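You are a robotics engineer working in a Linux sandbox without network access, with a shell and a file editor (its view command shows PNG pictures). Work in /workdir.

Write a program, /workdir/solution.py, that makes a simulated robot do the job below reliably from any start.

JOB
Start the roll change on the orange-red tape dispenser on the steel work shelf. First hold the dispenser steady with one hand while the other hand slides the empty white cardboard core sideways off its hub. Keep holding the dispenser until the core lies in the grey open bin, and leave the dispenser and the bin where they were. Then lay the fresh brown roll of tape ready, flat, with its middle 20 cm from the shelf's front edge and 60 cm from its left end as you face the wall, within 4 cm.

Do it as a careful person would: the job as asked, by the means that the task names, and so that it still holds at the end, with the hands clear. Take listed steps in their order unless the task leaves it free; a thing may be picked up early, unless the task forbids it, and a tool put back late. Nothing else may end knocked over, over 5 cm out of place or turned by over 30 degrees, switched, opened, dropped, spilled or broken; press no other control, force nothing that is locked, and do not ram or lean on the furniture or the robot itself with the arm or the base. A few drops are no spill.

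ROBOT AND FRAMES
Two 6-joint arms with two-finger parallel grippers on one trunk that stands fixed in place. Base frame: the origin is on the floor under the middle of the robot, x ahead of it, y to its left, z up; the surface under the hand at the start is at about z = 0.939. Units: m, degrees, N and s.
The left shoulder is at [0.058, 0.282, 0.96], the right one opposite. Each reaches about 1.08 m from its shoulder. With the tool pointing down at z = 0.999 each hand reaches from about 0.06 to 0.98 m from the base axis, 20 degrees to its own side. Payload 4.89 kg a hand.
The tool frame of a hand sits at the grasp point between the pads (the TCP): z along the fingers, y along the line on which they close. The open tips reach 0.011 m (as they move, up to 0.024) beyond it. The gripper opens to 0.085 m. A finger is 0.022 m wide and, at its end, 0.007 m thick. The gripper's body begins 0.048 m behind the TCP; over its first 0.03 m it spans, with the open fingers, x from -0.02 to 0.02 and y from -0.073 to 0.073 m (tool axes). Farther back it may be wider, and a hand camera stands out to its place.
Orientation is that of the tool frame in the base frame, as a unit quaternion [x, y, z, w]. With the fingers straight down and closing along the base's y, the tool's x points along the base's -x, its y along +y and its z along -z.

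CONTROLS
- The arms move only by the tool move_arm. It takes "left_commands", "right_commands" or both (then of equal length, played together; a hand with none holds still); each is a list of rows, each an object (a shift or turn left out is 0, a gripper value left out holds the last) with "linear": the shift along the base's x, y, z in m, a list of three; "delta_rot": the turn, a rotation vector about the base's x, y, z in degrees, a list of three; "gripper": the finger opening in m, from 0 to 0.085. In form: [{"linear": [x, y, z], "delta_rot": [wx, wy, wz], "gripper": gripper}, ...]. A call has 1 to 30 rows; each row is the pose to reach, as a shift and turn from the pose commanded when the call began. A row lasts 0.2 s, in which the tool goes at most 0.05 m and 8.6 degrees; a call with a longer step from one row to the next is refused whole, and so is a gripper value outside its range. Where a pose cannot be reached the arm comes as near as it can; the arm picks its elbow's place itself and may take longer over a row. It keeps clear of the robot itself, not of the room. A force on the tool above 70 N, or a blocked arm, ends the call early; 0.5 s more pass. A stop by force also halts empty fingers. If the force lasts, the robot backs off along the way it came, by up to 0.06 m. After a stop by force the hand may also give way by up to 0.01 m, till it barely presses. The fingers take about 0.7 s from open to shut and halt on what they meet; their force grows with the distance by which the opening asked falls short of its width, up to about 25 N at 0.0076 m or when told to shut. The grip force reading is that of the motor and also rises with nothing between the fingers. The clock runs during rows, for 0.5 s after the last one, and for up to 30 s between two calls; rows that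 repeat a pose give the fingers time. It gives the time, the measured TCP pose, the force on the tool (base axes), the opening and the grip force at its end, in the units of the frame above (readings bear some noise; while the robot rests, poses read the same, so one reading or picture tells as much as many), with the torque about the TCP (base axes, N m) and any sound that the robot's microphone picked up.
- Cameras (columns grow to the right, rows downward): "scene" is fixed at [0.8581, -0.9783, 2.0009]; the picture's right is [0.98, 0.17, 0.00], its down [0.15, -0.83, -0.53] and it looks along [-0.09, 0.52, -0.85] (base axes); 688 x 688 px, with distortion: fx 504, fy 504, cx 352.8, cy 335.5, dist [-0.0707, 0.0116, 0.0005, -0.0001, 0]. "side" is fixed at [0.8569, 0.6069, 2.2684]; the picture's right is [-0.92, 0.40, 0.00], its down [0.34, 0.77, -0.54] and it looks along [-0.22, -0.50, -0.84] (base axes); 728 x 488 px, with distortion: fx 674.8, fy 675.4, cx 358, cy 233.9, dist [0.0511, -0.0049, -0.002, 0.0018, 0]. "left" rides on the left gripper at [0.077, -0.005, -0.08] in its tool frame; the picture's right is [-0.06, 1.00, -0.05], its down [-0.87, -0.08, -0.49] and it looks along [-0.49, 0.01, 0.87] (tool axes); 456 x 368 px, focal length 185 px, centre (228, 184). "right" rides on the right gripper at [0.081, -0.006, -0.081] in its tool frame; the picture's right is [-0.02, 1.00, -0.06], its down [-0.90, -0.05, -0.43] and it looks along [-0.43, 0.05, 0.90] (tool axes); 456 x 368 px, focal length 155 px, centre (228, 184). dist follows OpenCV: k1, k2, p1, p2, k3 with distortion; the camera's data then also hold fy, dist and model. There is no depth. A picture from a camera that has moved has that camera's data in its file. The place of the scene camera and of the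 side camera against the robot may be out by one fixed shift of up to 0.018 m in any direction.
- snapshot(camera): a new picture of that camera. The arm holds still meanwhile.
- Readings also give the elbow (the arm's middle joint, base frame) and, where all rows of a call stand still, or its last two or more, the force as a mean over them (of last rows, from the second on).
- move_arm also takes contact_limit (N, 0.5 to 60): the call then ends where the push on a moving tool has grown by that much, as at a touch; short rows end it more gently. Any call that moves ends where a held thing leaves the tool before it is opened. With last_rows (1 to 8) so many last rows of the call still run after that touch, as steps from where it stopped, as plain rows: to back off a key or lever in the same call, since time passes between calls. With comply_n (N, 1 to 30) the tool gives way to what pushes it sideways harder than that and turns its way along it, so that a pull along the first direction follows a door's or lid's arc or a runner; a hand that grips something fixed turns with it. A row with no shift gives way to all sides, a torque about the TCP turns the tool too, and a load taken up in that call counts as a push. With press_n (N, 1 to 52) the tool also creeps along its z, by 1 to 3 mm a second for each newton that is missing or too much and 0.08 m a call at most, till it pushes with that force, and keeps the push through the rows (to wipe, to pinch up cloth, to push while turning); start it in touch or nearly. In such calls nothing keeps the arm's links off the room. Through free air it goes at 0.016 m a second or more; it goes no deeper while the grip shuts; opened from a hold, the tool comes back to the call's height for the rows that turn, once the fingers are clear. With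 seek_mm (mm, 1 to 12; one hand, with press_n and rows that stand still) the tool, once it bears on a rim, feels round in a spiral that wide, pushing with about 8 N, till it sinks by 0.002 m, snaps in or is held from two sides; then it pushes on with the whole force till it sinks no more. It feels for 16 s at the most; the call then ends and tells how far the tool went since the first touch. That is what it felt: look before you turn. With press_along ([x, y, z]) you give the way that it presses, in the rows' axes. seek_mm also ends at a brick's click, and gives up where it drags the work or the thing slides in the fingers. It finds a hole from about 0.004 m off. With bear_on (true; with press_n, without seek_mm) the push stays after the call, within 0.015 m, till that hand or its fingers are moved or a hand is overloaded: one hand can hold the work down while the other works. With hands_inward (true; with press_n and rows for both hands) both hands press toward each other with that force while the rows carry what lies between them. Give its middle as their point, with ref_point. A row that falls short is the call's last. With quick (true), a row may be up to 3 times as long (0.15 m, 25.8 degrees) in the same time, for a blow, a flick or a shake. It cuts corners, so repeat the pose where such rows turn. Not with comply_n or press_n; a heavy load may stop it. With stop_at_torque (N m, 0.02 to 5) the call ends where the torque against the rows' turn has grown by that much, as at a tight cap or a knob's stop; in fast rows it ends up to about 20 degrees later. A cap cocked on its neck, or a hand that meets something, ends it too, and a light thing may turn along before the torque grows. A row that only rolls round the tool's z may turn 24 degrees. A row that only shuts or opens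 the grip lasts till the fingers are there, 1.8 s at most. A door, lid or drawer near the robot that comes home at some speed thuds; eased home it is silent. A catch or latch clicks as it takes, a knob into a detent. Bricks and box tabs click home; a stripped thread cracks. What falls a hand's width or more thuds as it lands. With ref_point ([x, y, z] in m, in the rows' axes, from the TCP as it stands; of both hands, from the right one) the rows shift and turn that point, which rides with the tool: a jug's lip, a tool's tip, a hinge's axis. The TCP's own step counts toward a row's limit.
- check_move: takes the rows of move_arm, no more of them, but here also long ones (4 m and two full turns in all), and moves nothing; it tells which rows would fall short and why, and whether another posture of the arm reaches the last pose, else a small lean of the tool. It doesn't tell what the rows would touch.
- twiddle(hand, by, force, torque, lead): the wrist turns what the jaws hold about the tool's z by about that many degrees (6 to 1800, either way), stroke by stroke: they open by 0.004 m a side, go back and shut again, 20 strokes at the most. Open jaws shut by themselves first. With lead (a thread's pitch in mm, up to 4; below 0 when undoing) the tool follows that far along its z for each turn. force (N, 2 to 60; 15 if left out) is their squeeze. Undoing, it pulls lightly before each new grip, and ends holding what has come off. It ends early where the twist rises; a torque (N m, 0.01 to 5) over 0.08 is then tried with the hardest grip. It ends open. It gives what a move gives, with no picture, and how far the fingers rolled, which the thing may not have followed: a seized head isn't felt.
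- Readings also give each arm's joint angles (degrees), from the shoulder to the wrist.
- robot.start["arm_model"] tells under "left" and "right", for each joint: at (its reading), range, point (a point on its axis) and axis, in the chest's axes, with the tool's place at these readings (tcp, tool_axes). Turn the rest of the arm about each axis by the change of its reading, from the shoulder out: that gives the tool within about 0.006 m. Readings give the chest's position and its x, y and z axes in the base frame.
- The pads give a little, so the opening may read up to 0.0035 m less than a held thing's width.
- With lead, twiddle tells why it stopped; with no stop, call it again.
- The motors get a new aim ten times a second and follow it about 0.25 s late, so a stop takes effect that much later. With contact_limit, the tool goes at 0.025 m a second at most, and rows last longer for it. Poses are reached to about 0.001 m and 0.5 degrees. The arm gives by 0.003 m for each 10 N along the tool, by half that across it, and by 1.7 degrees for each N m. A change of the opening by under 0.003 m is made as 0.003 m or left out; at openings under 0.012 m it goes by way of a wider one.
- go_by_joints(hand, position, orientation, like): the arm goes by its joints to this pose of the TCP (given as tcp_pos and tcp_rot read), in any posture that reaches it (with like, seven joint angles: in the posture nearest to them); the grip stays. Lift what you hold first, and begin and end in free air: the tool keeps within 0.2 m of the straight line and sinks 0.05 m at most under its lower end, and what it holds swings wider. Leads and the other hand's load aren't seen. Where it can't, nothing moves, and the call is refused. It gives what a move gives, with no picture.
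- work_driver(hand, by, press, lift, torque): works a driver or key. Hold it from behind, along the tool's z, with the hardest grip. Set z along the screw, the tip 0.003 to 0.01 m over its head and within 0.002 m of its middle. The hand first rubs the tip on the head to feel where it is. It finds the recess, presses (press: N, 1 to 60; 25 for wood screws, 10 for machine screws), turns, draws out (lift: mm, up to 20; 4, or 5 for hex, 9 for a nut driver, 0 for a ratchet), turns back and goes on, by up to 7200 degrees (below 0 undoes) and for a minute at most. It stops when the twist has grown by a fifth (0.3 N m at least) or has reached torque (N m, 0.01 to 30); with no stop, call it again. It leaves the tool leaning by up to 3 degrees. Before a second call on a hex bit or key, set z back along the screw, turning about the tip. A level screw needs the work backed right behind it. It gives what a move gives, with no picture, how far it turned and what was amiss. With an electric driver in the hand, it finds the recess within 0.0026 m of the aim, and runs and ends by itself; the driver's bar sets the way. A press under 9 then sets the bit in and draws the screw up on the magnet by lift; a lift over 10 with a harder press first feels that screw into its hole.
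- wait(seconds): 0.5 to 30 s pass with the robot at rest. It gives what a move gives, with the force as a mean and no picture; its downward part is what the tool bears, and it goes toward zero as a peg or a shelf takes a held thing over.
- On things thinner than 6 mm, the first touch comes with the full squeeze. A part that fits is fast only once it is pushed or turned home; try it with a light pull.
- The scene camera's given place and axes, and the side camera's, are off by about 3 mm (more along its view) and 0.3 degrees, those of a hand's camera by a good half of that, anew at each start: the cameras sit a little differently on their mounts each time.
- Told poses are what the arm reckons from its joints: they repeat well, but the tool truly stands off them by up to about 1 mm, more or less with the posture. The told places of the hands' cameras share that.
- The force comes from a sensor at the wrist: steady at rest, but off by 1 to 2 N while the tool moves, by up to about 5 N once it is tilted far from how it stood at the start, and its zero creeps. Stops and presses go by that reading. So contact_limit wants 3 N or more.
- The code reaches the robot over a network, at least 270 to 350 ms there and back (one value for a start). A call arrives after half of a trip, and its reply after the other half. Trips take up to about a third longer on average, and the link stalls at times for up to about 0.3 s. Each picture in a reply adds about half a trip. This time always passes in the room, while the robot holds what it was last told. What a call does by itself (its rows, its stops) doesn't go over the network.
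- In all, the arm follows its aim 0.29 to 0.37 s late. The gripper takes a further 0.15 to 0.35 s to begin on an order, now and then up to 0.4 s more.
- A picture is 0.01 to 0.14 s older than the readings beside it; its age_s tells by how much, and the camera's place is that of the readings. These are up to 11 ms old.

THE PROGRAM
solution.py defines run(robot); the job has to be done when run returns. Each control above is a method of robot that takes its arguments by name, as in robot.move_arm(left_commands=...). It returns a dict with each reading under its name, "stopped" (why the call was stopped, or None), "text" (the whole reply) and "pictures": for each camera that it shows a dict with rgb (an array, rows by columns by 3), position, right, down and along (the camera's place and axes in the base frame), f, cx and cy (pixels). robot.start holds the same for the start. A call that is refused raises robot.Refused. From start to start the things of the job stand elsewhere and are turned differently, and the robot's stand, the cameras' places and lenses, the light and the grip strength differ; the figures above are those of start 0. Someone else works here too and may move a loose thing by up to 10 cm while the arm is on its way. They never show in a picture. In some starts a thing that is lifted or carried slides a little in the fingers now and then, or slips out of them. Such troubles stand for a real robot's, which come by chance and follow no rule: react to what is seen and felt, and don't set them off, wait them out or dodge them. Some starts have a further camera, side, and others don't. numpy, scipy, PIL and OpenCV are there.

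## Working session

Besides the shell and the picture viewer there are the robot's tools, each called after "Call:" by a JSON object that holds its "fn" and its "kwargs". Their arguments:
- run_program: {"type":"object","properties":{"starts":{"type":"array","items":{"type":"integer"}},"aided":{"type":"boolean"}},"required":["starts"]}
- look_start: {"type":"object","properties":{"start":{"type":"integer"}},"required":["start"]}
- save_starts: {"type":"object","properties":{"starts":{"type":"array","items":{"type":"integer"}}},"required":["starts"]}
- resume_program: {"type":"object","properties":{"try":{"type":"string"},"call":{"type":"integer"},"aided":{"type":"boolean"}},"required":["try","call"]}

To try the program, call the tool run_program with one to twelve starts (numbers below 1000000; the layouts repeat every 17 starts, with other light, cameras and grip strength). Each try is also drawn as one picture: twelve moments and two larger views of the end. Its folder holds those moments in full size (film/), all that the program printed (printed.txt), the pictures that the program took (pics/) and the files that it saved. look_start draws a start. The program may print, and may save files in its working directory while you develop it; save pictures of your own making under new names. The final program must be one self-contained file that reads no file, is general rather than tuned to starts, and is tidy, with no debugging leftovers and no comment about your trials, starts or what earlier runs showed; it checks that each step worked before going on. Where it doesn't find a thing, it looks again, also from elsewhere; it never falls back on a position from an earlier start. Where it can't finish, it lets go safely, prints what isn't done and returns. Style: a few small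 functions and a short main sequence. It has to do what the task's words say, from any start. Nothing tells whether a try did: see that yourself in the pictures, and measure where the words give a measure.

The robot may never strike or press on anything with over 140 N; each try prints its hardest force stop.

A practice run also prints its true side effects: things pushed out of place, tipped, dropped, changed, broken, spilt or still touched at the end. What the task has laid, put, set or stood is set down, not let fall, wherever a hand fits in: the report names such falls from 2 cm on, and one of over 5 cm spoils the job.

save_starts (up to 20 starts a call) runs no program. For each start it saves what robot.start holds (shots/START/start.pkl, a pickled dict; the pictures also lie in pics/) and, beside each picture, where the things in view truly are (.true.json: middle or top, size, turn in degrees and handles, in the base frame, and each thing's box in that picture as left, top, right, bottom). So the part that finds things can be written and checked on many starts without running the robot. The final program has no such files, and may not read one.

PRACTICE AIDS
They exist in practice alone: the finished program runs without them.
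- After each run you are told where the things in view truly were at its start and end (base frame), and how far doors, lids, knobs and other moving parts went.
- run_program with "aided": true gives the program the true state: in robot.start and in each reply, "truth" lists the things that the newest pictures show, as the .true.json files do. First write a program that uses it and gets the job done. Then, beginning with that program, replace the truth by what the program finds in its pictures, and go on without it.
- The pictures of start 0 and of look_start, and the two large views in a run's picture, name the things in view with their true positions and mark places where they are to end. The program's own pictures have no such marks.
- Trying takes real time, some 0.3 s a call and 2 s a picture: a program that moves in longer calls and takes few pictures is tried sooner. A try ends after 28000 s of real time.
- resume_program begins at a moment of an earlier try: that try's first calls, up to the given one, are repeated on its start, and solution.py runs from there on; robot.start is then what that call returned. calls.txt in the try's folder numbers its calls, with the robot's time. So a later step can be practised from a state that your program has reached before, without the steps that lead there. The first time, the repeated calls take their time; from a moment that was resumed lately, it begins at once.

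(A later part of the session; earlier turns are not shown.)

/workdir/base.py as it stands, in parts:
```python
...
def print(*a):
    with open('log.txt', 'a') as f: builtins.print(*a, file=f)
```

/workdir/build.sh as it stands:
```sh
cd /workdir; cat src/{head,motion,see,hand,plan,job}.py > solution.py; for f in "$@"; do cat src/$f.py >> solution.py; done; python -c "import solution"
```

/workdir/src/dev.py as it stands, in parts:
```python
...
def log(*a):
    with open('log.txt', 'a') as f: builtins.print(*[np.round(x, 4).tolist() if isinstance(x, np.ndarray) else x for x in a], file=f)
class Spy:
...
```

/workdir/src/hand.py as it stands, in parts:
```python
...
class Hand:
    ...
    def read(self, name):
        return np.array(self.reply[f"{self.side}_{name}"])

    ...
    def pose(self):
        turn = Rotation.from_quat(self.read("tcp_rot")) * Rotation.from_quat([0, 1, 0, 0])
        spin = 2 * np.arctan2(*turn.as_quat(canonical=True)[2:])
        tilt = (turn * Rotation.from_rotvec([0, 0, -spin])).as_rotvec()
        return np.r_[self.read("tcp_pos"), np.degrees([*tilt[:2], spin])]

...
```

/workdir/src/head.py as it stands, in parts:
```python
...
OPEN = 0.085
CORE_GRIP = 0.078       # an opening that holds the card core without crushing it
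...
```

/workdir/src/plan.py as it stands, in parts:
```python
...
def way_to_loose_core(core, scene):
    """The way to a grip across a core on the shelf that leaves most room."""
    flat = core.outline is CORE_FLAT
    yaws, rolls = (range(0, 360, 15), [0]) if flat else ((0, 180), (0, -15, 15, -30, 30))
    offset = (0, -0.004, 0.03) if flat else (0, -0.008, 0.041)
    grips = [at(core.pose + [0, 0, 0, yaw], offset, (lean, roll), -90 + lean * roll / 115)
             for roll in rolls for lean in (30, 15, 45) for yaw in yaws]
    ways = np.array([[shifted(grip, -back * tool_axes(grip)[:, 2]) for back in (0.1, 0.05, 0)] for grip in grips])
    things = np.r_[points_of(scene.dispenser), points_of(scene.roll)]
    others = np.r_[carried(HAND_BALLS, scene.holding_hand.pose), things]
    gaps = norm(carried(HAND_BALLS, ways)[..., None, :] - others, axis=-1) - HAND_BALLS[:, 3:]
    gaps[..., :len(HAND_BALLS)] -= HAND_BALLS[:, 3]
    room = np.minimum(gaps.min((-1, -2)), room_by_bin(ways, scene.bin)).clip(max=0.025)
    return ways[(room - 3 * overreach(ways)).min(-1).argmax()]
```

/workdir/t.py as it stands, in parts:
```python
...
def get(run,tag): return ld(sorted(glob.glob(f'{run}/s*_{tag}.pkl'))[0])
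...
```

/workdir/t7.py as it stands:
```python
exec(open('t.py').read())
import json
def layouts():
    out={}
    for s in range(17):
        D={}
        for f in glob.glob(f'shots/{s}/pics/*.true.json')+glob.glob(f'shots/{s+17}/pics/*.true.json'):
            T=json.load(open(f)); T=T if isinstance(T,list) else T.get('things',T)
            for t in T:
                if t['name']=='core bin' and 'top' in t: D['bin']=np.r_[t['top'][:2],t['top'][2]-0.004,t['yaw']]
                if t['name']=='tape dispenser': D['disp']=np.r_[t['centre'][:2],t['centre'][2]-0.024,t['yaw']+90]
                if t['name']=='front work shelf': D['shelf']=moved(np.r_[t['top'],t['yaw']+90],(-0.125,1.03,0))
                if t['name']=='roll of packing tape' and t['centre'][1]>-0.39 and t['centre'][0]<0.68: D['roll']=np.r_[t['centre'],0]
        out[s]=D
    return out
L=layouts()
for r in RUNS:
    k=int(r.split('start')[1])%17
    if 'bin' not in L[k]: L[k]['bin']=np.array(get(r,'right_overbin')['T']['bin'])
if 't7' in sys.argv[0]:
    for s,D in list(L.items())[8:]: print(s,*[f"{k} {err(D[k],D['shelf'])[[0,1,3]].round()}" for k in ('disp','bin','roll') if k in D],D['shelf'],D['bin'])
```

```bash
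cd /workdir; sed -i 's/-90 + lean \* roll \/ 115/-90 - lean * roll \/ 115/' src/plan.py; bash build.sh dev
cat > sm.py <<'E'
import sys,glob,re
for f in sorted(glob.glob(f'runs/{sys.argv[1]}*/log.txt')):
    out=[];cur=''
    for l in open(f):
        w=l.split()
        if not w: continue
        if w[0]=='>>':
            if not w[1].startswith(('way','place')): out.append('|'+''.join(x[:4] for x in w[1].split('_')[:3:1])[:9])
        elif w[0]=='fit': out.append(w[1].replace('CORE_ON_','').replace('CORE_','')[0]+w[3].lstrip('0'))
        elif 'stopped' in l or 'CRASH' in l or 'crack' in l or 'thud' in l: out.append('!'+w[0]+('L' if 'left the tool' in l else '')+('CRACK' if 'crack' in l else '')+('thud' if 'thud' in l else ''))
    print(f.split('start')[1].split('/')[0],' '.join(out))
E
```

```text
(no output)
```

Call:
{"fn": "run_program", "kwargs": {"starts": [107,102,108,111,112,113]}}

```text
start 107: the program ran to its end; ended at 141 s after 59 calls; force stops 0; side effects: none; picture: runs/015_start107/film.png
truly, at the start (base frame, m): tape dispenser middle [0.602, 0.267, 0.959], turned -84.0 degrees; empty tape core middle [0.557, 0.258, 0.98], turned 6.0 degrees; core bin top [0.963, -0.294, 0.939], turned -44.0 degrees; roll of packing tape middle [0.569, -0.371, 0.959], turned -85.0 degrees; front work shelf top [0.522, -0.404, 0.936], turned -91.0 degrees; right hub arm middle [0.575, 0.281, 0.98], turned to -0.0 degrees (shut 0.0, open 42.0); right tape roller middle [0.684, 0.275, 0.952], turned to 0.0 degrees (shut 0.0, open 360.0); tape end middle [0.621, -0.372, 0.959], turned to -0.0 degrees (shut 0.0, open 110.0)
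truly, at the end (base frame, m): tape dispenser middle [0.602, 0.268, 0.959], turned -84.0 degrees; empty tape core middle [0.969, -0.291, 0.98], turned -4.0 degrees; core bin top [0.963, -0.294, 0.94], turned -44.0 degrees; roll of packing tape middle [0.604, 0.023, 0.959], turned -84.0 degrees; front work shelf top [0.522, -0.404, 0.936], turned -91.0 degrees; right hub arm middle [0.575, 0.281, 0.98], turned to -0.0 degrees (shut 0.0, open 42.0); tape end middle [0.656, 0.022, 0.959], turned to 0.0 degrees (shut 0.0, open 110.0); right tape roller middle [0.684, 0.277, 0.952], turned to 0.0 degrees (shut 0.0, open 360.0)
truly, parts that move: right hub arm turns from 0 (shut) to 42 (open) degrees: -0 at the start, -0 to 3.9 on the way, -0 at the end; right tape roller turns from 0 (shut) to 360 (open) degrees: 0 at the start, 0 to 0 on the way, 0 at the end; tape end turns from 0 (shut) to 110 (open) degrees: -0 at the start, -0 to -0 on the way, 0 at the end; brown tape end turns from 0 (shut) to 110 (open) degrees: 0 at the start, 0 to 0 on the way, 0 at the end; tape end turns from 0 (shut) to 110 (open) degrees: -0 at the start, -0 to -0 on the way, -0 at the end; tape end turns from 0 (shut) to 110 (open) degrees: -0 at the start, -0 to -0 on the way, -0 at the end; tape end turns from 0 (shut) to 110 (open) degrees: -0 at the start, -0 to -0 on the way, -0 at the end; tape end turns from 0 (shut) to 110 (open) degrees: 0 at the start, 0 to 0 on the way, 0 at the end
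Done: the core lies in the bin and the fresh roll is ready.

start 102: the program ran to its end; ended at 144 s after 59 calls; force stops 0; side effects: none; picture: runs/015_start102/film.png
truly, at the start (base frame, m): tape dispenser middle [0.577, 0.274, 0.963], turned -88.0 degrees; empty tape core middle [0.532, 0.268, 0.983], turned 2.0 degrees; core bin top [0.917, 0.027, 0.943], turned 38.0 degrees; roll of packing tape middle [0.604, -0.109, 0.963], turned -69.0 degrees; front work shelf top [0.569, -0.39, 0.939], turned -84.0 degrees; right hub arm middle [0.552, 0.289, 0.984], turned to -0.0 degrees (shut 0.0, open 42.0); brown tape end middle [0.628, -0.063, 0.963], turned to 0.0 degrees (shut 0.0, open 110.0); tape end middle [0.645, -0.076, 0.963], turned to -0.0 degrees (shut 0.0, open 110.0); tape end middle [0.654, -0.096, 0.963], turned to -0.0 degrees (shut 0.0, open 110.0); right tape roller middle [0.66, 0.277, 0.955], turned to 0.0 degrees (shut 0.0, open 360.0)
truly, at the end (base frame, m): tape dispenser middle [0.577, 0.274, 0.963], turned -88.0 degrees; empty tape core middle [0.889, 0.021, 0.967], turned -134.0 degrees; core bin top [0.917, 0.027, 0.943], turned 38.0 degrees; roll of packing tape middle [0.597, 0.044, 0.963], turned -69.0 degrees; front work shelf top [0.569, -0.39, 0.939], turned -84.0 degrees; right hub arm middle [0.551, 0.289, 0.984], turned to -0.0 degrees (shut 0.0, open 42.0); tape end middle [0.647, 0.057, 0.963], turned to 0.0 degrees (shut 0.0, open 110.0); tape end middle [0.638, 0.076, 0.963], turned to 0.0 degrees (shut 0.0, open 110.0); brown tape end middle [0.621, 0.09, 0.963], turned to 0.0 degrees (shut 0.0, open 110.0); right tape roller middle [0.659, 0.278, 0.955], turned to 0.0 degrees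 (shut 0.0, open 360.0); core bin middle [0.917, 0.027, 1.002], turned 38.0 degrees; tape end middle [0.77, -0.38, 0.963], turned to -0.0 degrees (shut 0.0, open 110.0); tape end middle [0.756, -0.397, 0.963], turned to 0.0 degrees (shut 0.0, open 110.0)
truly, parts that move: right hub arm turns from 0 (shut) to 42 (open) degrees: -0 at the start, -0 to 3.9 on the way, -0 at the end; brown tape end turns from 0 (shut) to 110 (open) degrees: 0 at the start, 0 to 0 on the way, 0 at the end; tape end turns from 0 (shut) to 110 (open) degrees: -0 at the start, -0 to -0 on the way, 0 at the end; tape end turns from 0 (shut) to 110 (open) degrees: -0 at the start, -0 to -0 on the way, 0 at the end; right tape roller turns from 0 (shut) to 360 (open) degrees: 0 at the start, 0 to 0 on the way, 0 at the end; tape end turns from 0 (shut) to 110 (open) degrees: -0 at the start, -0 to -0 on the way, -0 at the end; tape end turns from 0 (shut) to 110 (open) degrees: 0 at the start, 0 to 0 on the way, 0 at the end; tape end turns from 0 (shut) to 110 (open) degrees: 0 at the start, 0 to 0 on the way, 0 at the end
Done: the core lies in the bin and the fresh roll is ready.

start 108: the program ran to its end; ended at 137 s after 59 calls; force stops 0; side effects: none; picture: runs/015_start108/film.png
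truly, at the start (base frame, m): tape dispenser middle [0.576, 0.242, 0.973], turned -90.0 degrees; empty tape core middle [0.531, 0.238, 0.993], turned 0.0 degrees; core bin top [0.988, -0.227, 0.953], turned 148.0 degrees; roll of packing tape middle [0.638, -0.205, 0.973], turned -56.0 degrees; front work shelf top [0.592, -0.431, 0.949], turned -84.0 degrees; right hub arm middle [0.551, 0.258, 0.994], turned to -0.0 degrees (shut 0.0, open 42.0); roll of packing tape middle [0.781, -0.415, 0.973], turned 116.0 degrees; right tape roller middle [0.659, 0.241, 0.965], turned to 0.0 degrees (shut 0.0, open 360.0)
truly, at the end (base frame, m): tape dispenser middle [0.576, 0.242, 0.973], turned -90.0 degrees; empty tape core middle [0.99, -0.21, 0.994], turned 11.0 degrees; core bin top [0.988, -0.227, 0.953], turned 148.0 degrees; roll of packing tape middle [0.621, 0.001, 0.973], turned -56.0 degrees; front work shelf top [0.592, -0.431, 0.949], turned -84.0 degrees; right hub arm middle [0.551, 0.258, 0.994], turned to -0.0 degrees (shut 0.0, open 42.0); tape end middle [0.667, 0.025, 0.973], turned to 0.0 degrees (shut 0.0, open 110.0); tape end middle [0.653, 0.042, 0.973], turned to 0.0 degrees (shut 0.0, open 110.0); right tape roller middle [0.659, 0.242, 0.965], turned to -0.0 degrees (shut 0.0, open 360.0); roll of packing tape middle [0.781, -0.415, 0.973], turned 116.0 degrees
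truly, parts that move: right hub arm turns from 0 (shut) to 42 (open) degrees: -0 at the start, -0 to 3.8 on the way, -0 at the end; right tape roller turns from 0 (shut) to 360 (open) degrees: 0 at the start, 0 to 0 on the way, -0 at the end; tape end turns from 0 (shut) to 110 (open) degrees: -0 at the start, -0 to -0 on the way, -0 at the end; tape end turns from 0 (shut) to 110 (open) degrees: -0 at the start, -0 to -0 on the way, -0 at the end; brown tape end turns from 0 (shut) to 110 (open) degrees: 0 at the start, 0 to 0 on the way, 0 at the end; tape end turns from 0 (shut) to 110 (open) degrees: -0 at the start, -0 to -0 on the way, -0 at the end; tape end turns from 0 (shut) to 110 (open) degrees: 0 at the start, 0 to 0 on the way, 0 at the end; tape end turns from 0 (shut) to 110 (open) degrees: 0 at the start, 0 to 0 on the way, 0 at the end
Done: the core lies in the bin and the fresh roll is ready.

start 111: the program ran to its end; ended at 139 s after 59 calls; force stops 0; side effects: none; picture: runs/015_start111/film.png
truly, at the start (base frame, m): tape dispenser middle [0.589, 0.227, 0.968], turned -79.0 degrees; empty tape core middle [0.545, 0.214, 0.988], turned 11.0 degrees; core bin top [0.994, -0.26, 0.948], turned -23.0 degrees; roll of packing tape middle [0.564, -0.144, 0.968], turned -83.0 degrees; front work shelf top [0.535, -0.427, 0.944], turned -88.0 degrees; right hub arm middle [0.562, 0.238, 0.989], turned to -0.0 degrees (shut 0.0, open 42.0); brown tape end middle [0.598, -0.105, 0.968], turned to 0.0 degrees (shut 0.0, open 110.0); right tape roller middle [0.67, 0.242, 0.96], turned to 0.0 degrees (shut 0.0, open 360.0); roll of packing tape middle [0.726, -0.446, 0.968], turned 112.0 degrees
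truly, at the end (base frame, m): tape dispenser middle [0.589, 0.227, 0.968], turned -79.0 degrees; empty tape core middle [1.033, -0.226, 0.989], turned 17.0 degrees; core bin top [0.994, -0.26, 0.948], turned -23.0 degrees; roll of packing tape middle [0.597, 0.003, 0.968], turned -83.0 degrees; front work shelf top [0.535, -0.427, 0.944], turned -88.0 degrees; right hub arm middle [0.562, 0.238, 0.989], turned to -0.0 degrees (shut 0.0, open 42.0); tape end middle [0.645, 0.025, 0.968], turned to 0.0 degrees (shut 0.0, open 110.0); brown tape end middle [0.632, 0.042, 0.968], turned to 0.0 degrees (shut 0.0, open 110.0); right tape roller middle [0.67, 0.242, 0.96], turned to 0.0 degrees (shut 0.0, open 360.0); roll of packing tape middle [0.726, -0.446, 0.968], turned 112.0 degrees
truly, parts that move: right hub arm turns from 0 (shut) to 42 (open) degrees: -0 at the start, -0 to 3.8 on the way, -0 at the end; brown tape end turns from 0 (shut) to 110 (open) degrees: 0 at the start, 0 to 0 on the way, 0 at the end; right tape roller turns from 0 (shut) to 360 (open) degrees: 0 at the start, 0 to 0 on the way, 0 at the end; tape end turns from 0 (shut) to 110 (open) degrees: -0 at the start, -0 to -0 on the way, -0 at the end; tape end turns from 0 (shut) to 110 (open) degrees: -0 at the start, -0 to -0 on the way, -0 at the end; tape end turns from 0 (shut) to 110 (open) degrees: 0 at the start, 0 to 0 on the way, 0 at the end; tape end turns from 0 (shut) to 110 (open) degrees: 0 at the start, 0 to 0 on the way, 0 at the end; blue hub arm turns from 0 (shut) to 42 (open) degrees: 1.6 at the start, 1.6 to 1.6 on the way, 1.6 at the end
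Done: the core lies in the bin and the fresh roll is ready.

start 112: the program ran to its end; ended at 144 s after 61 calls; force stops 0; side effects: none; picture: runs/015_start112/film.png
truly, at the start (base frame, m): tape dispenser middle [0.559, 0.234, 0.956], turned -75.0 degrees; empty tape core middle [0.516, 0.217, 0.976], turned 15.0 degrees; core bin top [0.723, -0.351, 0.936], turned -53.0 degrees; roll of packing tape middle [0.517, -0.254, 0.956], turned -70.0 degrees; front work shelf top [0.502, -0.434, 0.932], turned -90.0 degrees; right hub arm middle [0.531, 0.243, 0.977], turned to -0.0 degrees (shut 0.0, open 42.0); tape end middle [0.568, -0.264, 0.956], turned to -0.0 degrees (shut 0.0, open 110.0); right tape roller middle [0.639, 0.255, 0.948], turned to 0.0 degrees (shut 0.0, open 360.0); core bin middle [0.723, -0.351, 0.994], turned -53.0 degrees
truly, at the end (base frame, m): tape dispenser middle [0.559, 0.234, 0.956], turned -75.0 degrees; empty tape core middle [0.701, -0.338, 0.977], turned 171.0 degrees; core bin top [0.723, -0.351, 0.936], turned -53.0 degrees; roll of packing tape middle [0.576, -0.007, 0.956], turned -70.0 degrees; front work shelf top [0.502, -0.434, 0.932], turned -90.0 degrees; right hub arm middle [0.53, 0.243, 0.977], turned to -0.0 degrees (shut 0.0, open 42.0); tape end middle [0.628, -0.016, 0.956], turned to 0.0 degrees (shut 0.0, open 110.0); right tape roller middle [0.638, 0.256, 0.948], turned to -0.0 degrees (shut 0.0, open 360.0); core bin middle [0.723, -0.351, 0.995], turned -53.0 degrees
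truly, parts that move: right hub arm turns from 0 (shut) to 42 (open) degrees: -0 at the start, -0 to 3.7 on the way, -0 at the end; tape end turns from 0 (shut) to 110 (open) degrees: -0 at the start, -0 to -0 on the way, 0 at the end; right tape roller turns from 0 (shut) to 360 (open) degrees: 0 at the start, 0 to 0 on the way, -0 at the end; tape end turns from 0 (shut) to 110 (open) degrees: -0 at the start, -0 to -0 on the way, -0 at the end; tape end turns from 0 (shut) to 110 (open) degrees: -0 at the start, -0 to -0 on the way, -0 at the end; tape end turns from 0 (shut) to 110 (open) degrees: -0 at the start, -0 to -0 on the way, -0 at the end; tape end turns from 0 (shut) to 110 (open) degrees: -0 at the start, -0 to -0 on the way, -0 at the end; tape end turns from 0 (shut) to 110 (open) degrees: 0 at the start, 0 to 0 on the way, 0 at the end
Done: the core lies in the bin and the fresh roll is ready.

start 113: the program ran to its end; ended at 138 s after 59 calls; force stops 0; side effects: none; picture: runs/015_start113/film.png
truly, at the start (base frame, m): tape dispenser middle [0.607, 0.193, 0.961], turned -90.0 degrees; empty tape core middle [0.562, 0.189, 0.981], turned 0.0 degrees; core bin top [0.821, -0.246, 0.941], turned -173.0 degrees; roll of packing tape middle [0.588, -0.234, 0.961], turned -79.0 degrees; front work shelf top [0.51, -0.46, 0.937], turned -92.0 degrees; right hub arm middle [0.582, 0.209, 0.982], turned to -0.0 degrees (shut 0.0, open 42.0); right tape roller middle [0.69, 0.193, 0.953], turned to 0.0 degrees (shut 0.0, open 360.0)
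truly, at the end (base frame, m): tape dispenser middle [0.607, 0.193, 0.961], turned -90.0 degrees; empty tape core middle [0.826, -0.229, 0.982], turned 53.0 degrees; core bin top [0.821, -0.246, 0.941], turned -173.0 degrees; roll of packing tape middle [0.6, -0.036, 0.961], turned -81.0 degrees; front work shelf top [0.51, -0.46, 0.937], turned -92.0 degrees; right hub arm middle [0.582, 0.209, 0.982], turned to -0.0 degrees (shut 0.0, open 42.0); right tape roller middle [0.69, 0.193, 0.953], turned to -0.1 degrees (shut 0.0, open 360.0); core bin middle [0.821, -0.246, 0.999], turned -173.0 degrees
truly, parts that move: right hub arm turns from 0 (shut) to 42 (open) degrees: -0 at the start, -0 to 4.5 on the way, -0 at the end; right tape roller turns from 0 (shut) to 360 (open) degrees: 0 at the start, -0.1 to 0 on the way, -0.1 at the end; tape end turns from 0 (shut) to 110 (open) degrees: -0 at the start, -0 to -0 on the way, -0 at the end; brown tape end turns from 0 (shut) to 110 (open) degrees: 0 at the start, 0 to 0 on the way, 0 at the end; tape end turns from 0 (shut) to 110 (open) degrees: 0 at the start, 0 to 0 on the way, 0 at the end; tape end turns from 0 (shut) to 110 (open) degrees: 0 at the start, 0 to 0 on the way, 0 at the end; tape end turns from 0 (shut) to 110 (open) degrees: -0 at the start, -0 to -0 on the way, -0 at the end; tape end turns from 0 (shut) to 110 (open) degrees: 0 at the start, 0 to 0 on the way, 0 at the end
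Done: the core lies in the bin and the fresh roll is ready.
```

```bash
cd /workdir; python sm.py 015
```

```text
102 |finddisp D.55 D.18 |findshel F.54 L.55 |findbin B.27 |findroll R.25 R.57 |holddisp D.52 D.3 |takecore E.44 E.36 |layinbin B.26 !34 |coreinbin E.17 E.17 F.37 |layroll R.51 R.28 !53 |findroll R.18 R.56
107 |finddisp D.14 D.58 |findshel F.52 L.53 |findbin B.41 |findroll R.2 R.56 |holddisp D.64 D.36 |takecore E.64 E.51 |layinbin B.42 !34 |coreinbin E.57 E.57 F.15 |layroll R.62 R.43 !53 |findroll R.18 R.66
108 |finddisp D.52 D.2 |findshel F.53 L.4 |findbin B.35 |findroll R.25 R.51 |holddisp D.59 D.47 |takecore E.6 E.65 |layinbin B.29 !34 |coreinbin E.5 E.5 F.14 |layroll R.58 R.36 !53 |findroll R.18 R.59
111 |finddisp D.15 D.5 |findshel F.57 L.53 |findbin B.37 |findroll R.24 R.6 |holddisp D.66 D.44 |takecore E.67 E.65 |layinbin B.3 !34 |coreinbin E.55 E.55 F.2 |layroll R.55 R.4 !53 |findroll R.22 R.63
112 |finddisp D.5 D.16 |findshel F.53 L.54 |findbin B.48 |findroll R.27 R.57 |holddisp D.67 D.43 |takecore E.55 E.54 |layinbin B.25 !35 |coreinbin E.5 E.5 F.14 |layroll R.61 R.4 !55 |findroll R.22 R.62
113 |finddisp D.42 D.15 |findshel F.47 L.47 |findbin B.49 |findroll R.21 R.54 |holddisp D.63 D.48 |takecore E.62 E.69 |layinbin B.28 !34 |coreinbin E.64 E.64 F.19 |layroll R.62 R.46 !53 |findroll R.26 R.64
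```

```bash
cd /workdir; sed -n '/take_core/,/lay_in_bin/p' runs/015_start107/log.txt | cut -c1-130 | tail -6; cat > mk3.py <<'E'
import sys
argv=sys.argv[1:]
exec(open('t7.py').read())
B=[L[s]['bin'][:2].round(3).tolist() for s in range(17)]
open('src/dev3.py','w').write(f'''
_BINS = np.array({B})
_DROP = {argv[0]}
_ROLL = {argv[1] if len(argv)>1 else {}}
_state = dict(left=None)
_look_round, _move = look_round, Spy.move_arm
def look_round(l, r):
    sc = _look_round(l, r); k = int(norm(_BINS - sc.bin.pose[:2], axis=1).argmin())
    _state['todo'] = {{CORE_GRIP: _DROP.get(k), 0: _ROLL.get(k)}}; return sc
def _slipping(s, **k):
    rows = k.get('right_commands')
    if rows and 'gripper' in rows[0]:
        _state['g'] = rows[0]['gripper']; _state['left'] = _state['todo'].pop(_state['g'], None)
    elif rows and _state['left']:
        d = np.cumsum(norm(np.diff([[0, 0, 0]] + [r['linear'] for r in rows], axis=0), axis=1))
        if d[-1] >= _state['left']:
            n = int(np.argmax(d >= _state['left'])); _state['left'] = None
            _move(s, **dict(k, right_commands=rows[:n + 1]))
            _move(s, right_commands=[dict(gripper=OPEN if _state['g'] else 0.04)] * 5)
            r = _move(s, right_commands=[dict(gripper=_state['g'])] * 5); log('SLIP stopped')
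            return dict(r, stopped='slip')
        _state['left'] -= d[-1]
    return _move(s, **k)
Spy.move_arm = _slipping
''')
E
python mk3.py '{12:0.03,13:0.05,14:0.06,15:0.07,16:0.16,0:0.5,1:0.68,2:0.55}' '{13:0.1}'; bash build.sh dev dev3
```

```text
   fit CORE_ON_EDGE 1 0.51 [0.5565, 0.2585, 0.9385, 6.011] d [0.4, -0.4, 0.0, 0.0]
27 r 55.6 8 [0.5574, 0.2475, 0.9794] e [0.4, 0.0, 0.9] F [1.1, 2.1, -0.2] w 0.0801 13.6  
28 wait [0.0788, 75.5, 0.0794, 13.5] 
29 r 58.5 3 [0.5586, 0.2477, 0.9893] e [0.2, 0.1, -1.1] F [-0.1, 2.3, -2.1] w 0.0801 16.1  
30 r 62.5 15 [0.5655, 0.178, 0.991] e [-0.2, 0.0, 0.6] F [0.3, 2.1, -2.1] w 0.0801 13.5  
>> lay_in_bin
```

Call:
{"fn": "run_program", "kwargs": {"starts": [114,115,116,117,118,136,137,138], "aided": true}}

```text
start 114: the program ran to its end; ended at 166 s after 79 calls; force stops 0; side effects: none; picture: runs/016_start114/film.png
truly, at the start (base frame, m): tape dispenser middle [0.62, 0.215, 0.97], turned -104.0 degrees; empty tape core middle [0.575, 0.222, 0.99], turned -14.0 degrees; core bin top [0.793, -0.081, 0.95], turned 80.0 degrees; roll of packing tape middle [0.531, -0.119, 0.97], turned -88.0 degrees; front work shelf top [0.496, -0.431, 0.946], turned -94.0 degrees; right hub arm middle [0.6, 0.236, 0.991], turned to -0.0 degrees (shut 0.0, open 42.0); brown tape end middle [0.569, -0.083, 0.97], turned to 0.0 degrees (shut 0.0, open 110.0); tape end middle [0.583, -0.123, 0.97], turned to -0.0 degrees (shut 0.0, open 110.0); tape end middle [0.58, -0.101, 0.97], turned to -0.0 degrees (shut 0.0, open 110.0); right tape roller middle [0.7, 0.195, 0.962], turned to 0.0 degrees (shut 0.0, open 360.0); core bin middle [0.793, -0.081, 1.009], turned 80.0 degrees
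truly, at the end (base frame, m): tape dispenser middle [0.621, 0.213, 0.97], turned -103.0 degrees; empty tape core middle [0.575, 0.213, 0.993], turned 45.0 degrees; core bin top [0.793, -0.081, 0.95], turned 80.0 degrees; roll of packing tape middle [0.531, -0.119, 0.97], turned -88.0 degrees; front work shelf top [0.496, -0.431, 0.946], turned -94.0 degrees; right hub arm middle [0.6, 0.234, 0.991], turned to -0.0 degrees (shut 0.0, open 42.0); right tape roller middle [0.701, 0.194, 0.962], turned to -0.0 degrees (shut 0.0, open 360.0); tape end middle [0.58, -0.101, 0.97], turned to -0.0 degrees (shut 0.0, open 110.0); tape end middle [0.583, -0.123, 0.97], turned to -0.0 degrees (shut 0.0, open 110.0); core bin middle [0.793, -0.081, 1.009], turned 80.0 degrees
truly, parts that move: right hub arm turns from 0 (shut) to 42 (open) degrees: -0 at the start, -0 to 3.8 on the way, -0 at the end; brown tape end turns from 0 (shut) to 110 (open) degrees: 0 at the start, 0 to 0 on the way, 0 at the end; tape end turns from 0 (shut) to 110 (open) degrees: -0 at the start, -0 to -0 on the way, -0 at the end; tape end turns from 0 (shut) to 110 (open) degrees: -0 at the start, -0 to -0 on the way, -0 at the end; right tape roller turns from 0 (shut) to 360 (open) degrees: 0 at the start, 0 to 0 on the way, -0 at the end; tape end turns from 0 (shut) to 110 (open) degrees: 0 at the start, 0 to 0 on the way, 0 at the end; tape end turns from 0 (shut) to 110 (open) degrees: 0 at the start, 0 to 0 on the way, 0 at the end; blue hub arm turns from 0 (shut) to 42 (open) degrees: 1.6 at the start, 1.6 to 1.6 on the way, 1.6 at the end
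Not done: the core is not in the bin and the fresh roll is not laid ready, because the core could not be taken to the bin.

start 115: the program ran to its end; ended at 226 s after 95 calls; force stops 0; side effects: none; picture: runs/016_start115/film.png
truly, at the start (base frame, m): tape dispenser middle [0.569, 0.272, 0.959], turned -102.0 degrees; empty tape core middle [0.524, 0.278, 0.98], turned -12.0 degrees; core bin top [0.892, -0.146, 0.939], turned -177.0 degrees; roll of packing tape middle [0.58, -0.156, 0.959], turned -62.0 degrees; front work shelf top [0.551, -0.398, 0.936], turned -86.0 degrees; right hub arm middle [0.548, 0.293, 0.98], turned to -0.0 degrees (shut 0.0, open 42.0); right tape roller middle [0.65, 0.255, 0.952], turned to 0.0 degrees (shut 0.0, open 360.0)
truly, at the end (base frame, m): tape dispenser middle [0.569, 0.273, 0.959], turned -102.0 degrees; empty tape core middle [0.914, -0.145, 0.963], turned 30.0 degrees; roll of packing tape middle [0.597, 0.034, 0.959], turned -62.0 degrees; front work shelf top [0.551, -0.398, 0.936], turned -86.0 degrees; right hub arm middle [0.548, 0.294, 0.98], turned to -0.0 degrees (shut 0.0, open 42.0); right tape roller middle [0.65, 0.255, 0.952], turned to 0.0 degrees (shut 0.0, open 360.0); core bin middle [0.892, -0.146, 0.998], turned -177.0 degrees
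truly, parts that move: right hub arm turns from 0 (shut) to 42 (open) degrees: -0 at the start, -0 to 4 on the way, -0 at the end; right tape roller turns from 0 (shut) to 360 (open) degrees: 0 at the start, 0 to 0 on the way, 0 at the end; tape end turns from 0 (shut) to 110 (open) degrees: -0 at the start, -0 to -0 on the way, -0 at the end; tape end turns from 0 (shut) to 110 (open) degrees: -0 at the start, -0 to -0 on the way, -0 at the end; tape end turns from 0 (shut) to 110 (open) degrees: -0 at the start, -0 to -0 on the way, -0 at the end; tape end turns from 0 (shut) to 110 (open) degrees: -0 at the start, -0 to -0 on the way, -0 at the end; tape end turns from 0 (shut) to 110 (open) degrees: 0 at the start, 0 to 0 on the way, 0 at the end; tape end turns from 0 (shut) to 110 (open) degrees: 0 at the start, 0 to 0 on the way, 0 at the end
Done: the core lies in the bin and the fresh roll is ready.

start 116: the program ran to its end; ended at 147 s after 59 calls; force stops 0; side effects: none; picture: runs/016_start116/film.png
truly, at the start (base frame, m): tape dispenser middle [0.586, 0.197, 0.964], turned -84.0 degrees; empty tape core middle [0.541, 0.188, 0.984], turned 6.0 degrees; core bin top [0.842, -0.106, 0.944], turned -177.0 degrees; roll of packing tape middle [0.615, -0.179, 0.964], turned -84.0 degrees; front work shelf top [0.546, -0.469, 0.94], turned -88.0 degrees; right hub arm middle [0.56, 0.21, 0.985], turned to -0.0 degrees (shut 0.0, open 42.0); right tape roller middle [0.668, 0.205, 0.956], turned to 0.0 degrees (shut 0.0, open 360.0); brown tape end middle [0.65, -0.141, 0.964], turned to 0.0 degrees (shut 0.0, open 110.0); tape end middle [0.663, -0.158, 0.964], turned to -0.0 degrees (shut 0.0, open 110.0); core bin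 middle [0.842, -0.106, 1.003], turned -177.0 degrees; tape end middle [0.752, -0.489, 0.964], turned to 0.0 degrees (shut 0.0, open 110.0); tape end middle [0.745, -0.509, 0.964], turned to 0.0 degrees (shut 0.0, open 110.0)
truly, at the end (base frame, m): tape dispenser middle [0.586, 0.197, 0.964], turned -84.0 degrees; empty tape core middle [0.549, 0.128, 0.985], turned -57.0 degrees; core bin top [0.842, -0.106, 0.944], turned -177.0 degrees; roll of packing tape middle [0.615, -0.179, 0.964], turned -84.0 degrees; front work shelf top [0.546, -0.469, 0.94], turned -88.0 degrees; right hub arm middle [0.56, 0.21, 0.985], turned to -0.0 degrees (shut 0.0, open 42.0); right tape roller middle [0.668, 0.205, 0.956], turned to -0.0 degrees (shut 0.0, open 360.0); brown tape end middle [0.65, -0.141, 0.964], turned to 0.0 degrees (shut 0.0, open 110.0); tape end middle [0.663, -0.158, 0.964], turned to -0.0 degrees (shut 0.0, open 110.0); core bin middle [0.842, -0.106, 1.003], turned -177.0 degrees; tape end middle [0.745, -0.509, 0.964], turned to 0.0 degrees (shut 0.0, open 110.0); tape end middle [0.752, -0.489, 0.964], turned to 0.0 degrees (shut 0.0, open 110.0); roll of packing tape middle [0.796, -0.517, 0.964], turned 112.0 degrees
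truly, parts that move: right hub arm turns from 0 (shut) to 42 (open) degrees: -0 at the start, -0 to 4.3 on the way, -0 at the end; right tape roller turns from 0 (shut) to 360 (open) degrees: 0 at the start, 0 to 0 on the way, -0 at the end; brown tape end turns from 0 (shut) to 110 (open) degrees: 0 at the start, 0 to 0 on the way, 0 at the end; tape end turns from 0 (shut) to 110 (open) degrees: -0 at the start, -0 to -0 on the way, -0 at the end; tape end turns from 0 (shut) to 110 (open) degrees: 0 at the start, 0 to 0 on the way, 0 at the end; tape end turns from 0 (shut) to 110 (open) degrees: 0 at the start, 0 to 0 on the way, 0 at the end; tape end turns from 0 (shut) to 110 (open) degrees: 0 at the start, 0 to 0 on the way, 0 at the end; tape end turns from 0 (shut) to 110 (open) degrees: 0 at the start, 0 to 0 on the way, 0 at the end
Not done: the core is not in the bin and the fresh roll is not laid ready, because the core was not found.

start 117: the program ran to its end; ended at 192 s after 78 calls; force stops 0; side effects: none; picture: runs/016_start117/film.png
truly, at the start (base frame, m): tape dispenser middle [0.563, 0.241, 0.962], turned -83.0 degrees; empty tape core middle [0.519, 0.232, 0.982], turned 7.0 degrees; core bin top [0.905, -0.197, 0.942], turned 180.0 degrees; roll of packing tape middle [0.601, -0.188, 0.962], turned -86.0 degrees; front work shelf top [0.55, -0.418, 0.938], turned -87.0 degrees; right hub arm middle [0.537, 0.254, 0.983], turned to -0.0 degrees (shut 0.0, open 42.0); right tape roller middle [0.645, 0.251, 0.954], turned to 0.0 degrees (shut 0.0, open 360.0); brown tape end middle [0.637, -0.151, 0.962], turned to 0.0 degrees (shut 0.0, open 110.0); tape end middle [0.649, -0.169, 0.962], turned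 to -0.0 degrees (shut 0.0, open 110.0)
truly, at the end (base frame, m): tape dispenser middle [0.563, 0.242, 0.962], turned -83.0 degrees; empty tape core middle [0.922, -0.198, 0.983], turned 36.0 degrees; core bin top [0.905, -0.197, 0.942], turned 180.0 degrees; roll of packing tape middle [0.598, 0.014, 0.962], turned -87.0 degrees; front work shelf top [0.55, -0.418, 0.938], turned -87.0 degrees; right hub arm middle [0.537, 0.255, 0.983], turned to -0.0 degrees (shut 0.0, open 42.0); tape end middle [0.646, 0.033, 0.962], turned to 0.0 degrees (shut 0.0, open 110.0); brown tape end middle [0.635, 0.051, 0.962], turned to 0.0 degrees (shut 0.0, open 110.0); right tape roller middle [0.645, 0.252, 0.954], turned to -0.0 degrees (shut 0.0, open 360.0); core bin middle [0.905, -0.197, 1.001], turned 180.0 degrees
truly, parts that move: right hub arm turns from 0 (shut) to 42 (open) degrees: -0 at the start, -0 to 4.6 on the way, -0 at the end; right tape roller turns from 0 (shut) to 360 (open) degrees: 0 at the start, 0 to 0 on the way, -0 at the end; brown tape end turns from 0 (shut) to 110 (open) degrees: 0 at the start, 0 to 0 on the way, 0 at the end; tape end turns from 0 (shut) to 110 (open) degrees: -0 at the start, -0 to -0 on the way, 0 at the end; tape end turns from 0 (shut) to 110 (open) degrees: -0 at the start, -0 to -0 on the way, -0 at the end; tape end turns from 0 (shut) to 110 (open) degrees: 0 at the start, 0 to 0 on the way, 0 at the end; tape end turns from 0 (shut) to 110 (open) degrees: 0 at the start, 0 to 0 on the way, 0 at the end; tape end turns from 0 (shut) to 110 (open) degrees: -0 at the start, -0 to -0 on the way, -0 at the end
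Done: the core lies in the bin and the fresh roll is ready.

start 118: the program ran to its end; ended at 163 s after 64 calls; force stops 0; side effects: none; picture: runs/016_start118/film.png
truly, at the start (base frame, m): tape dispenser middle [0.622, 0.12, 0.963], turned -112.0 degrees; empty tape core middle [0.578, 0.133, 0.983], turned -22.0 degrees; core bin top [0.903, -0.365, 0.943], turned -144.0 degrees; roll of packing tape middle [0.558, -0.307, 0.963], turned -104.0 degrees; front work shelf top [0.48, -0.523, 0.939], turned -96.0 degrees; tape end middle [0.61, -0.303, 0.963], turned to -0.0 degrees (shut 0.0, open 110.0); brown tape end middle [0.604, -0.283, 0.963], turned to 0.0 degrees (shut 0.0, open 110.0); right hub arm middle [0.605, 0.145, 0.984], turned to -0.0 degrees (shut 0.0, open 42.0); right tape roller middle [0.698, 0.089, 0.955], turned to 0.0 degrees (shut 0.0, open 360.0); core bin middle [0.903, -0.365, 1.001], turned -144.0 degrees
truly, at the end (base frame, m): tape dispenser middle [0.622, 0.12, 0.963], turned -112.0 degrees; empty tape core middle [0.561, 0.094, 0.986], turned 51.0 degrees; core bin top [0.903, -0.365, 0.943], turned -144.0 degrees; roll of packing tape middle [0.558, -0.307, 0.963], turned -104.0 degrees; front work shelf top [0.48, -0.523, 0.939], turned -96.0 degrees; right hub arm middle [0.604, 0.145, 0.984], turned to -0.0 degrees (shut 0.0, open 42.0); right tape roller middle [0.698, 0.09, 0.955], turned to -0.0 degrees (shut 0.0, open 360.0); brown tape end middle [0.604, -0.283, 0.963], turned to 0.0 degrees (shut 0.0, open 110.0); tape end middle [0.61, -0.303, 0.963], turned to -0.0 degrees (shut 0.0, open 110.0); roll of packing tape middle [0.648, -0.731, 0.963], turned 104.0 degrees
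truly, parts that move: tape end turns from 0 (shut) to 110 (open) degrees: -0 at the start, -0 to -0 on the way, -0 at the end; brown tape end turns from 0 (shut) to 110 (open) degrees: 0 at the start, 0 to 0 on the way, 0 at the end; right hub arm turns from 0 (shut) to 42 (open) degrees: -0 at the start, -0 to 3.9 on the way, -0 at the end; right tape roller turns from 0 (shut) to 360 (open) degrees: 0 at the start, 0 to 0 on the way, -0 at the end; tape end turns from 0 (shut) to 110 (open) degrees: -0 at the start, -0 to -0 on the way, -0 at the end; tape end turns from 0 (shut) to 110 (open) degrees: -0 at the start, -0 to -0 on the way, -0 at the end; tape end turns from 0 (shut) to 110 (open) degrees: 0 at the start, 0 to 0 on the way, 0 at the end; tape end turns from 0 (shut) to 110 (open) degrees: -0 at the start, -0 to -0 on the way, -0 at the end
Not done: the core is not in the bin and the fresh roll is not laid ready, because the core was not found.

start 136: the program ran to its end; ended at 208 s after 83 calls; force stops 0; side effects: none; picture: runs/016_start136/film.png
truly, at the start (base frame, m): tape dispenser middle [0.577, 0.274, 0.963], turned -88.0 degrees; empty tape core middle [0.532, 0.268, 0.983], turned 2.0 degrees; core bin top [0.917, 0.027, 0.943], turned 38.0 degrees; roll of packing tape middle [0.604, -0.109, 0.963], turned -69.0 degrees; front work shelf top [0.569, -0.39, 0.939], turned -84.0 degrees; right hub arm middle [0.552, 0.289, 0.984], turned to -0.0 degrees (shut 0.0, open 42.0); brown tape end middle [0.628, -0.063, 0.963], turned to 0.0 degrees (shut 0.0, open 110.0); right tape roller middle [0.66, 0.277, 0.955], turned to 0.0 degrees (shut 0.0, open 360.0); tape end middle [0.645, -0.076, 0.963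], turned to -0.0 degrees (shut 0.0, open 110.0); tape end middle [0.633, -0.153, 0.963], turned to 0.0 degrees (shut 0.0, open 110.0); tape end middle [0.654, -0.096, 0.963], turned to -0.0 degrees (shut 0.0, open 110.0); tape end middle [0.648, -0.137, 0.963], turned to -0.0 degrees (shut 0.0, open 110.0); tape end middle [0.656, -0.117, 0.963], turned to -0.0 degrees (shut 0.0, open 110.0)
truly, at the end (base frame, m): tape dispenser middle [0.577, 0.274, 0.963], turned -88.0 degrees; empty tape core middle [0.896, 0.024, 0.967], turned 62.0 degrees; core bin top [0.917, 0.027, 0.943], turned 38.0 degrees; roll of packing tape middle [0.599, 0.043, 0.963], turned -70.0 degrees; front work shelf top [0.569, -0.39, 0.939], turned -84.0 degrees; right hub arm middle [0.551, 0.289, 0.984], turned to -0.0 degrees (shut 0.0, open 42.0); tape end middle [0.627, -0.001, 0.963], turned to 0.0 degrees (shut 0.0, open 110.0); tape end middle [0.642, 0.014, 0.963], turned to 0.0 degrees (shut 0.0, open 110.0); tape end middle [0.65, 0.035, 0.963], turned to 0.0 degrees (shut 0.0, open 110.0); tape end middle [0.649, 0.056, 0.963], turned to 0.0 degrees (shut 0.0, open 110.0); tape end middle [0.64, 0.076, 0.963], turned to 0.0 degrees (shut 0.0, open 110.0); brown tape end middle [0.623, 0.089, 0.963], turned to 0.0 degrees (shut 0.0, open 110.0); right tape roller middle [0.659, 0.278, 0.955], turned to -0.0 degrees (shut 0.0, open 360.0); core bin middle [0.917, 0.027, 1.002], turned 38.0 degrees
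truly, parts that move: right hub arm turns from 0 (shut) to 42 (open) degrees: -0 at the start, -0 to 3.6 on the way, -0 at the end; brown tape end turns from 0 (shut) to 110 (open) degrees: 0 at the start, 0 to 0 on the way, 0 at the end; right tape roller turns from 0 (shut) to 360 (open) degrees: 0 at the start, 0 to 0 on the way, -0 at the end; tape end turns from 0 (shut) to 110 (open) degrees: -0 at the start, -0 to -0 on the way, -0 at the end; tape end turns from 0 (shut) to 110 (open) degrees: 0 at the start, 0 to 0 on the way, 0 at the end; tape end turns from 0 (shut) to 110 (open) degrees: -0 at the start, -0 to -0 on the way, -0 at the end; tape end turns from 0 (shut) to 110 (open) degrees: -0 at the start, -0 to -0 on the way, -0 at the end; tape end turns from 0 (shut) to 110 (open) degrees: -0 at the start, -0 to -0 on the way, -0 at the end
Done: the core lies in the bin and the fresh roll is ready.

start 137: the program ran to its end; ended at 141 s after 61 calls; force stops 0; side effects: none; picture: runs/016_start137/film.png
truly, at the start (base frame, m): tape dispenser middle [0.581, 0.29, 0.963], turned -65.0 degrees; empty tape core middle [0.542, 0.267, 0.983], turned 25.0 degrees; core bin top [0.95, -0.033, 0.943], turned -103.0 degrees; roll of packing tape middle [0.533, -0.089, 0.963], turned -113.0 degrees; front work shelf top [0.587, -0.359, 0.939], turned -83.0 degrees; brown tape end middle [0.583, -0.073, 0.963], turned to 0.0 degrees (shut 0.0, open 110.0); tape end middle [0.585, -0.094, 0.963], turned to -0.0 degrees (shut 0.0, open 110.0); right hub arm middle [0.552, 0.294, 0.984], turned to -0.0 degrees (shut 0.0, open 42.0); right tape roller middle [0.656, 0.325, 0.955], turned to 0.0 degrees (shut 0.0, open 360.0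)
truly, at the end (base frame, m): tape dispenser middle [0.581, 0.289, 0.963], turned -65.0 degrees; empty tape core middle [0.962, -0.062, 0.984], turned 0.0 degrees; core bin top [0.95, -0.033, 0.943], turned -103.0 degrees; roll of packing tape middle [0.611, 0.075, 0.963], turned -113.0 degrees; front work shelf top [0.587, -0.359, 0.939], turned -83.0 degrees; right hub arm middle [0.552, 0.293, 0.984], turned to -0.0 degrees (shut 0.0, open 42.0); tape end middle [0.662, 0.07, 0.963], turned to -0.0 degrees (shut 0.0, open 110.0); brown tape end middle [0.66, 0.092, 0.963], turned to -0.0 degrees (shut 0.0, open 110.0); right tape roller middle [0.656, 0.324, 0.955], turned to 0.0 degrees (shut 0.0, open 360.0); core bin middle [0.95, -0.033, 1.002], turned -103.0 degrees; tape end middle [0.686, -0.394, 0.963], turned to 0.0 degrees (shut 0.0, open 110.0)
truly, parts that move: brown tape end turns from 0 (shut) to 110 (open) degrees: 0 at the start, 0 to 0 on the way, -0 at the end; tape end turns from 0 (shut) to 110 (open) degrees: -0 at the start, -0 to -0 on the way, -0 at the end; right hub arm turns from 0 (shut) to 42 (open) degrees: -0 at the start, -0 to 3.7 on the way, -0 at the end; right tape roller turns from 0 (shut) to 360 (open) degrees: 0 at the start, 0 to 0 on the way, 0 at the end; tape end turns from 0 (shut) to 110 (open) degrees: -0 at the start, -0 to -0 on the way, -0 at the end; tape end turns from 0 (shut) to 110 (open) degrees: 0 at the start, 0 to 0 on the way, 0 at the end; tape end turns from 0 (shut) to 110 (open) degrees: -0 at the start, -0 to -0 on the way, -0 at the end; tape end turns from 0 (shut) to 110 (open) degrees: 0 at the start, 0 to 0 on the way, 0 at the end
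Done: the core lies in the bin and the fresh roll is ready.

start 138: the program ran to its end; ended at 222 s after 90 calls; force stops 0; side effects: none; picture: runs/016_start138/film.png
truly, at the start (base frame, m): tape dispenser middle [0.598, 0.252, 0.973], turned -84.0 degrees; empty tape core middle [0.553, 0.243, 0.993], turned 6.0 degrees; roll of packing tape middle [0.664, -0.087, 0.973], turned -60.0 degrees; front work shelf top [0.52, -0.415, 0.949], turned -91.0 degrees; right hub arm middle [0.571, 0.265, 0.994], turned to -0.0 degrees (shut 0.0, open 42.0); brown tape end middle [0.68, -0.038, 0.973], turned to 0.0 degrees (shut 0.0, open 110.0); tape end middle [0.712, -0.067, 0.973], turned to -0.0 degrees (shut 0.0, open 110.0); right tape roller middle [0.68, 0.26, 0.965], turned to 0.0 degrees (shut 0.0, open 360.0); roll of packing tape middle [0.779, -0.473, 0.973], turned 109.0 degrees
truly, at the end (base frame, m): tape dispenser middle [0.598, 0.252, 0.973], turned -84.0 degrees; empty tape core middle [0.744, -0.285, 0.99], turned 50.0 degrees; roll of packing tape middle [0.664, -0.087, 0.973], turned -60.0 degrees; front work shelf top [0.52, -0.415, 0.949], turned -91.0 degrees; right hub arm middle [0.571, 0.265, 0.994], turned to -0.0 degrees (shut 0.0, open 42.0); right tape roller middle [0.68, 0.26, 0.965], turned to -0.0 degrees (shut 0.0, open 360.0)
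truly, parts that move: right hub arm turns from 0 (shut) to 42 (open) degrees: -0 at the start, -0 to 4 on the way, -0 at the end; brown tape end turns from 0 (shut) to 110 (open) degrees: 0 at the start, 0 to 0 on the way, 0 at the end; tape end turns from 0 (shut) to 110 (open) degrees: -0 at the start, -0 to -0 on the way, -0 at the end; right tape roller turns from 0 (shut) to 360 (open) degrees: 0 at the start, 0 to 0 on the way, -0 at the end; tape end turns from 0 (shut) to 110 (open) degrees: -0 at the start, -0 to -0 on the way, -0 at the end; tape end turns from 0 (shut) to 110 (open) degrees: -0 at the start, -0 to -0 on the way, -0 at the end; tape end turns from 0 (shut) to 110 (open) degrees: 0 at the start, 0 to 0 on the way, 0 at the end; tape end turns from 0 (shut) to 110 (open) degrees: 0 at the start, 0 to 0 on the way, 0 at the end
Not done: the core is not in the bin and the fresh roll is not laid ready, because the core could not be taken to the bin.
```

```bash
cd /workdir; python sm.py 016 | sed 's/.*holddisp//' | cut -c1-900
```

```text
 D.63 D.48 |takecore E.57 E.51 !SLIP |findcore E.46 |takecore E.44 E.26 |findcore E.45 |takecore E.52 E.29 !52 |findcore E.48 |takecore E.5 E.27 |findcore E.47 |takecore E.46 E.29 |findcore E.48 !77
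 D.55 D.37 |takecore E.56 E.56 !SLIP |findcore E.27 E.2 E.2 F.43 |takecore F.41 F.27 |layinbin B.47 !53 |coreinbin E.23 E.23 F.41 |layroll R.59 R.38 !SLIP !74 |findroll R.16 R.58 R.6 R.35 !89 |findroll R.17 R.6
 D.66 D.54 |takecore E.6 E.62 !SLIP |findcore E.21 E.2 E.22 F.13 E.16 E.2 F.12 E.21 E.21 F.12 E.17 E.17 F.11 E.2 E.19 F.1 E.17 E.17 F.1 !57
 D.62 D.43 |takecore E.64 E.61 !SLIP |findcore E.43 E.26 E.36 F.18 |takecore E.59 E.49 |layinbin B.45 !53 |coreinbin E.54 E.54 F.17 |layroll R.6 R.35 !72 |findroll R.21 R.6
 D.63 D.47 |takecore E.59 E.62 |layinbin !32thud !SLIP |coreinbin E.19 E.19 F.12 |findcore E.31 E.17 E.17 F.15 E.16 E.16 F.16 E.18 E.18 F.2 E.19 E.2 F.14 E.18 E.18 F.13 E.14 E.14 F.16 !62
 D.56 D.29 |takecore E.51 E.36 |layinbin !32thud !SLIP |coreinbin E.18 E.18 F.09 |findcore E.29 E.43 E.43 F.16 |takecore E.51 E.41 |layinbin B.39 !58 |coreinbin E.22 E.22 F.38 |layroll R.49 R.26 !77 |findroll R.19 R.58
 D.66 D.49 |takecore E.62 E.48 |layinbin B.3 !35thud !SLIP |coreinbin E.56 E.56 F.12 |layroll R.6 R.25 !55 |findroll R.2 R.57
 D.58 D.38 |takecore E.65 E.54 |layinbin !32thud !SLIP |coreinbin E.21 E.21 F.12 |findcore E.27 E.35 E.35 F.15 |takecore |findcore E.27 E.37 E.37 F.16 |takecore |findcore E.28 E.35 E.35 F.15 |takecore |findcore E.27 E.36 E.36 F.14 |takecore |findcore E.27 E.36 E.36 F.15 !88
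```

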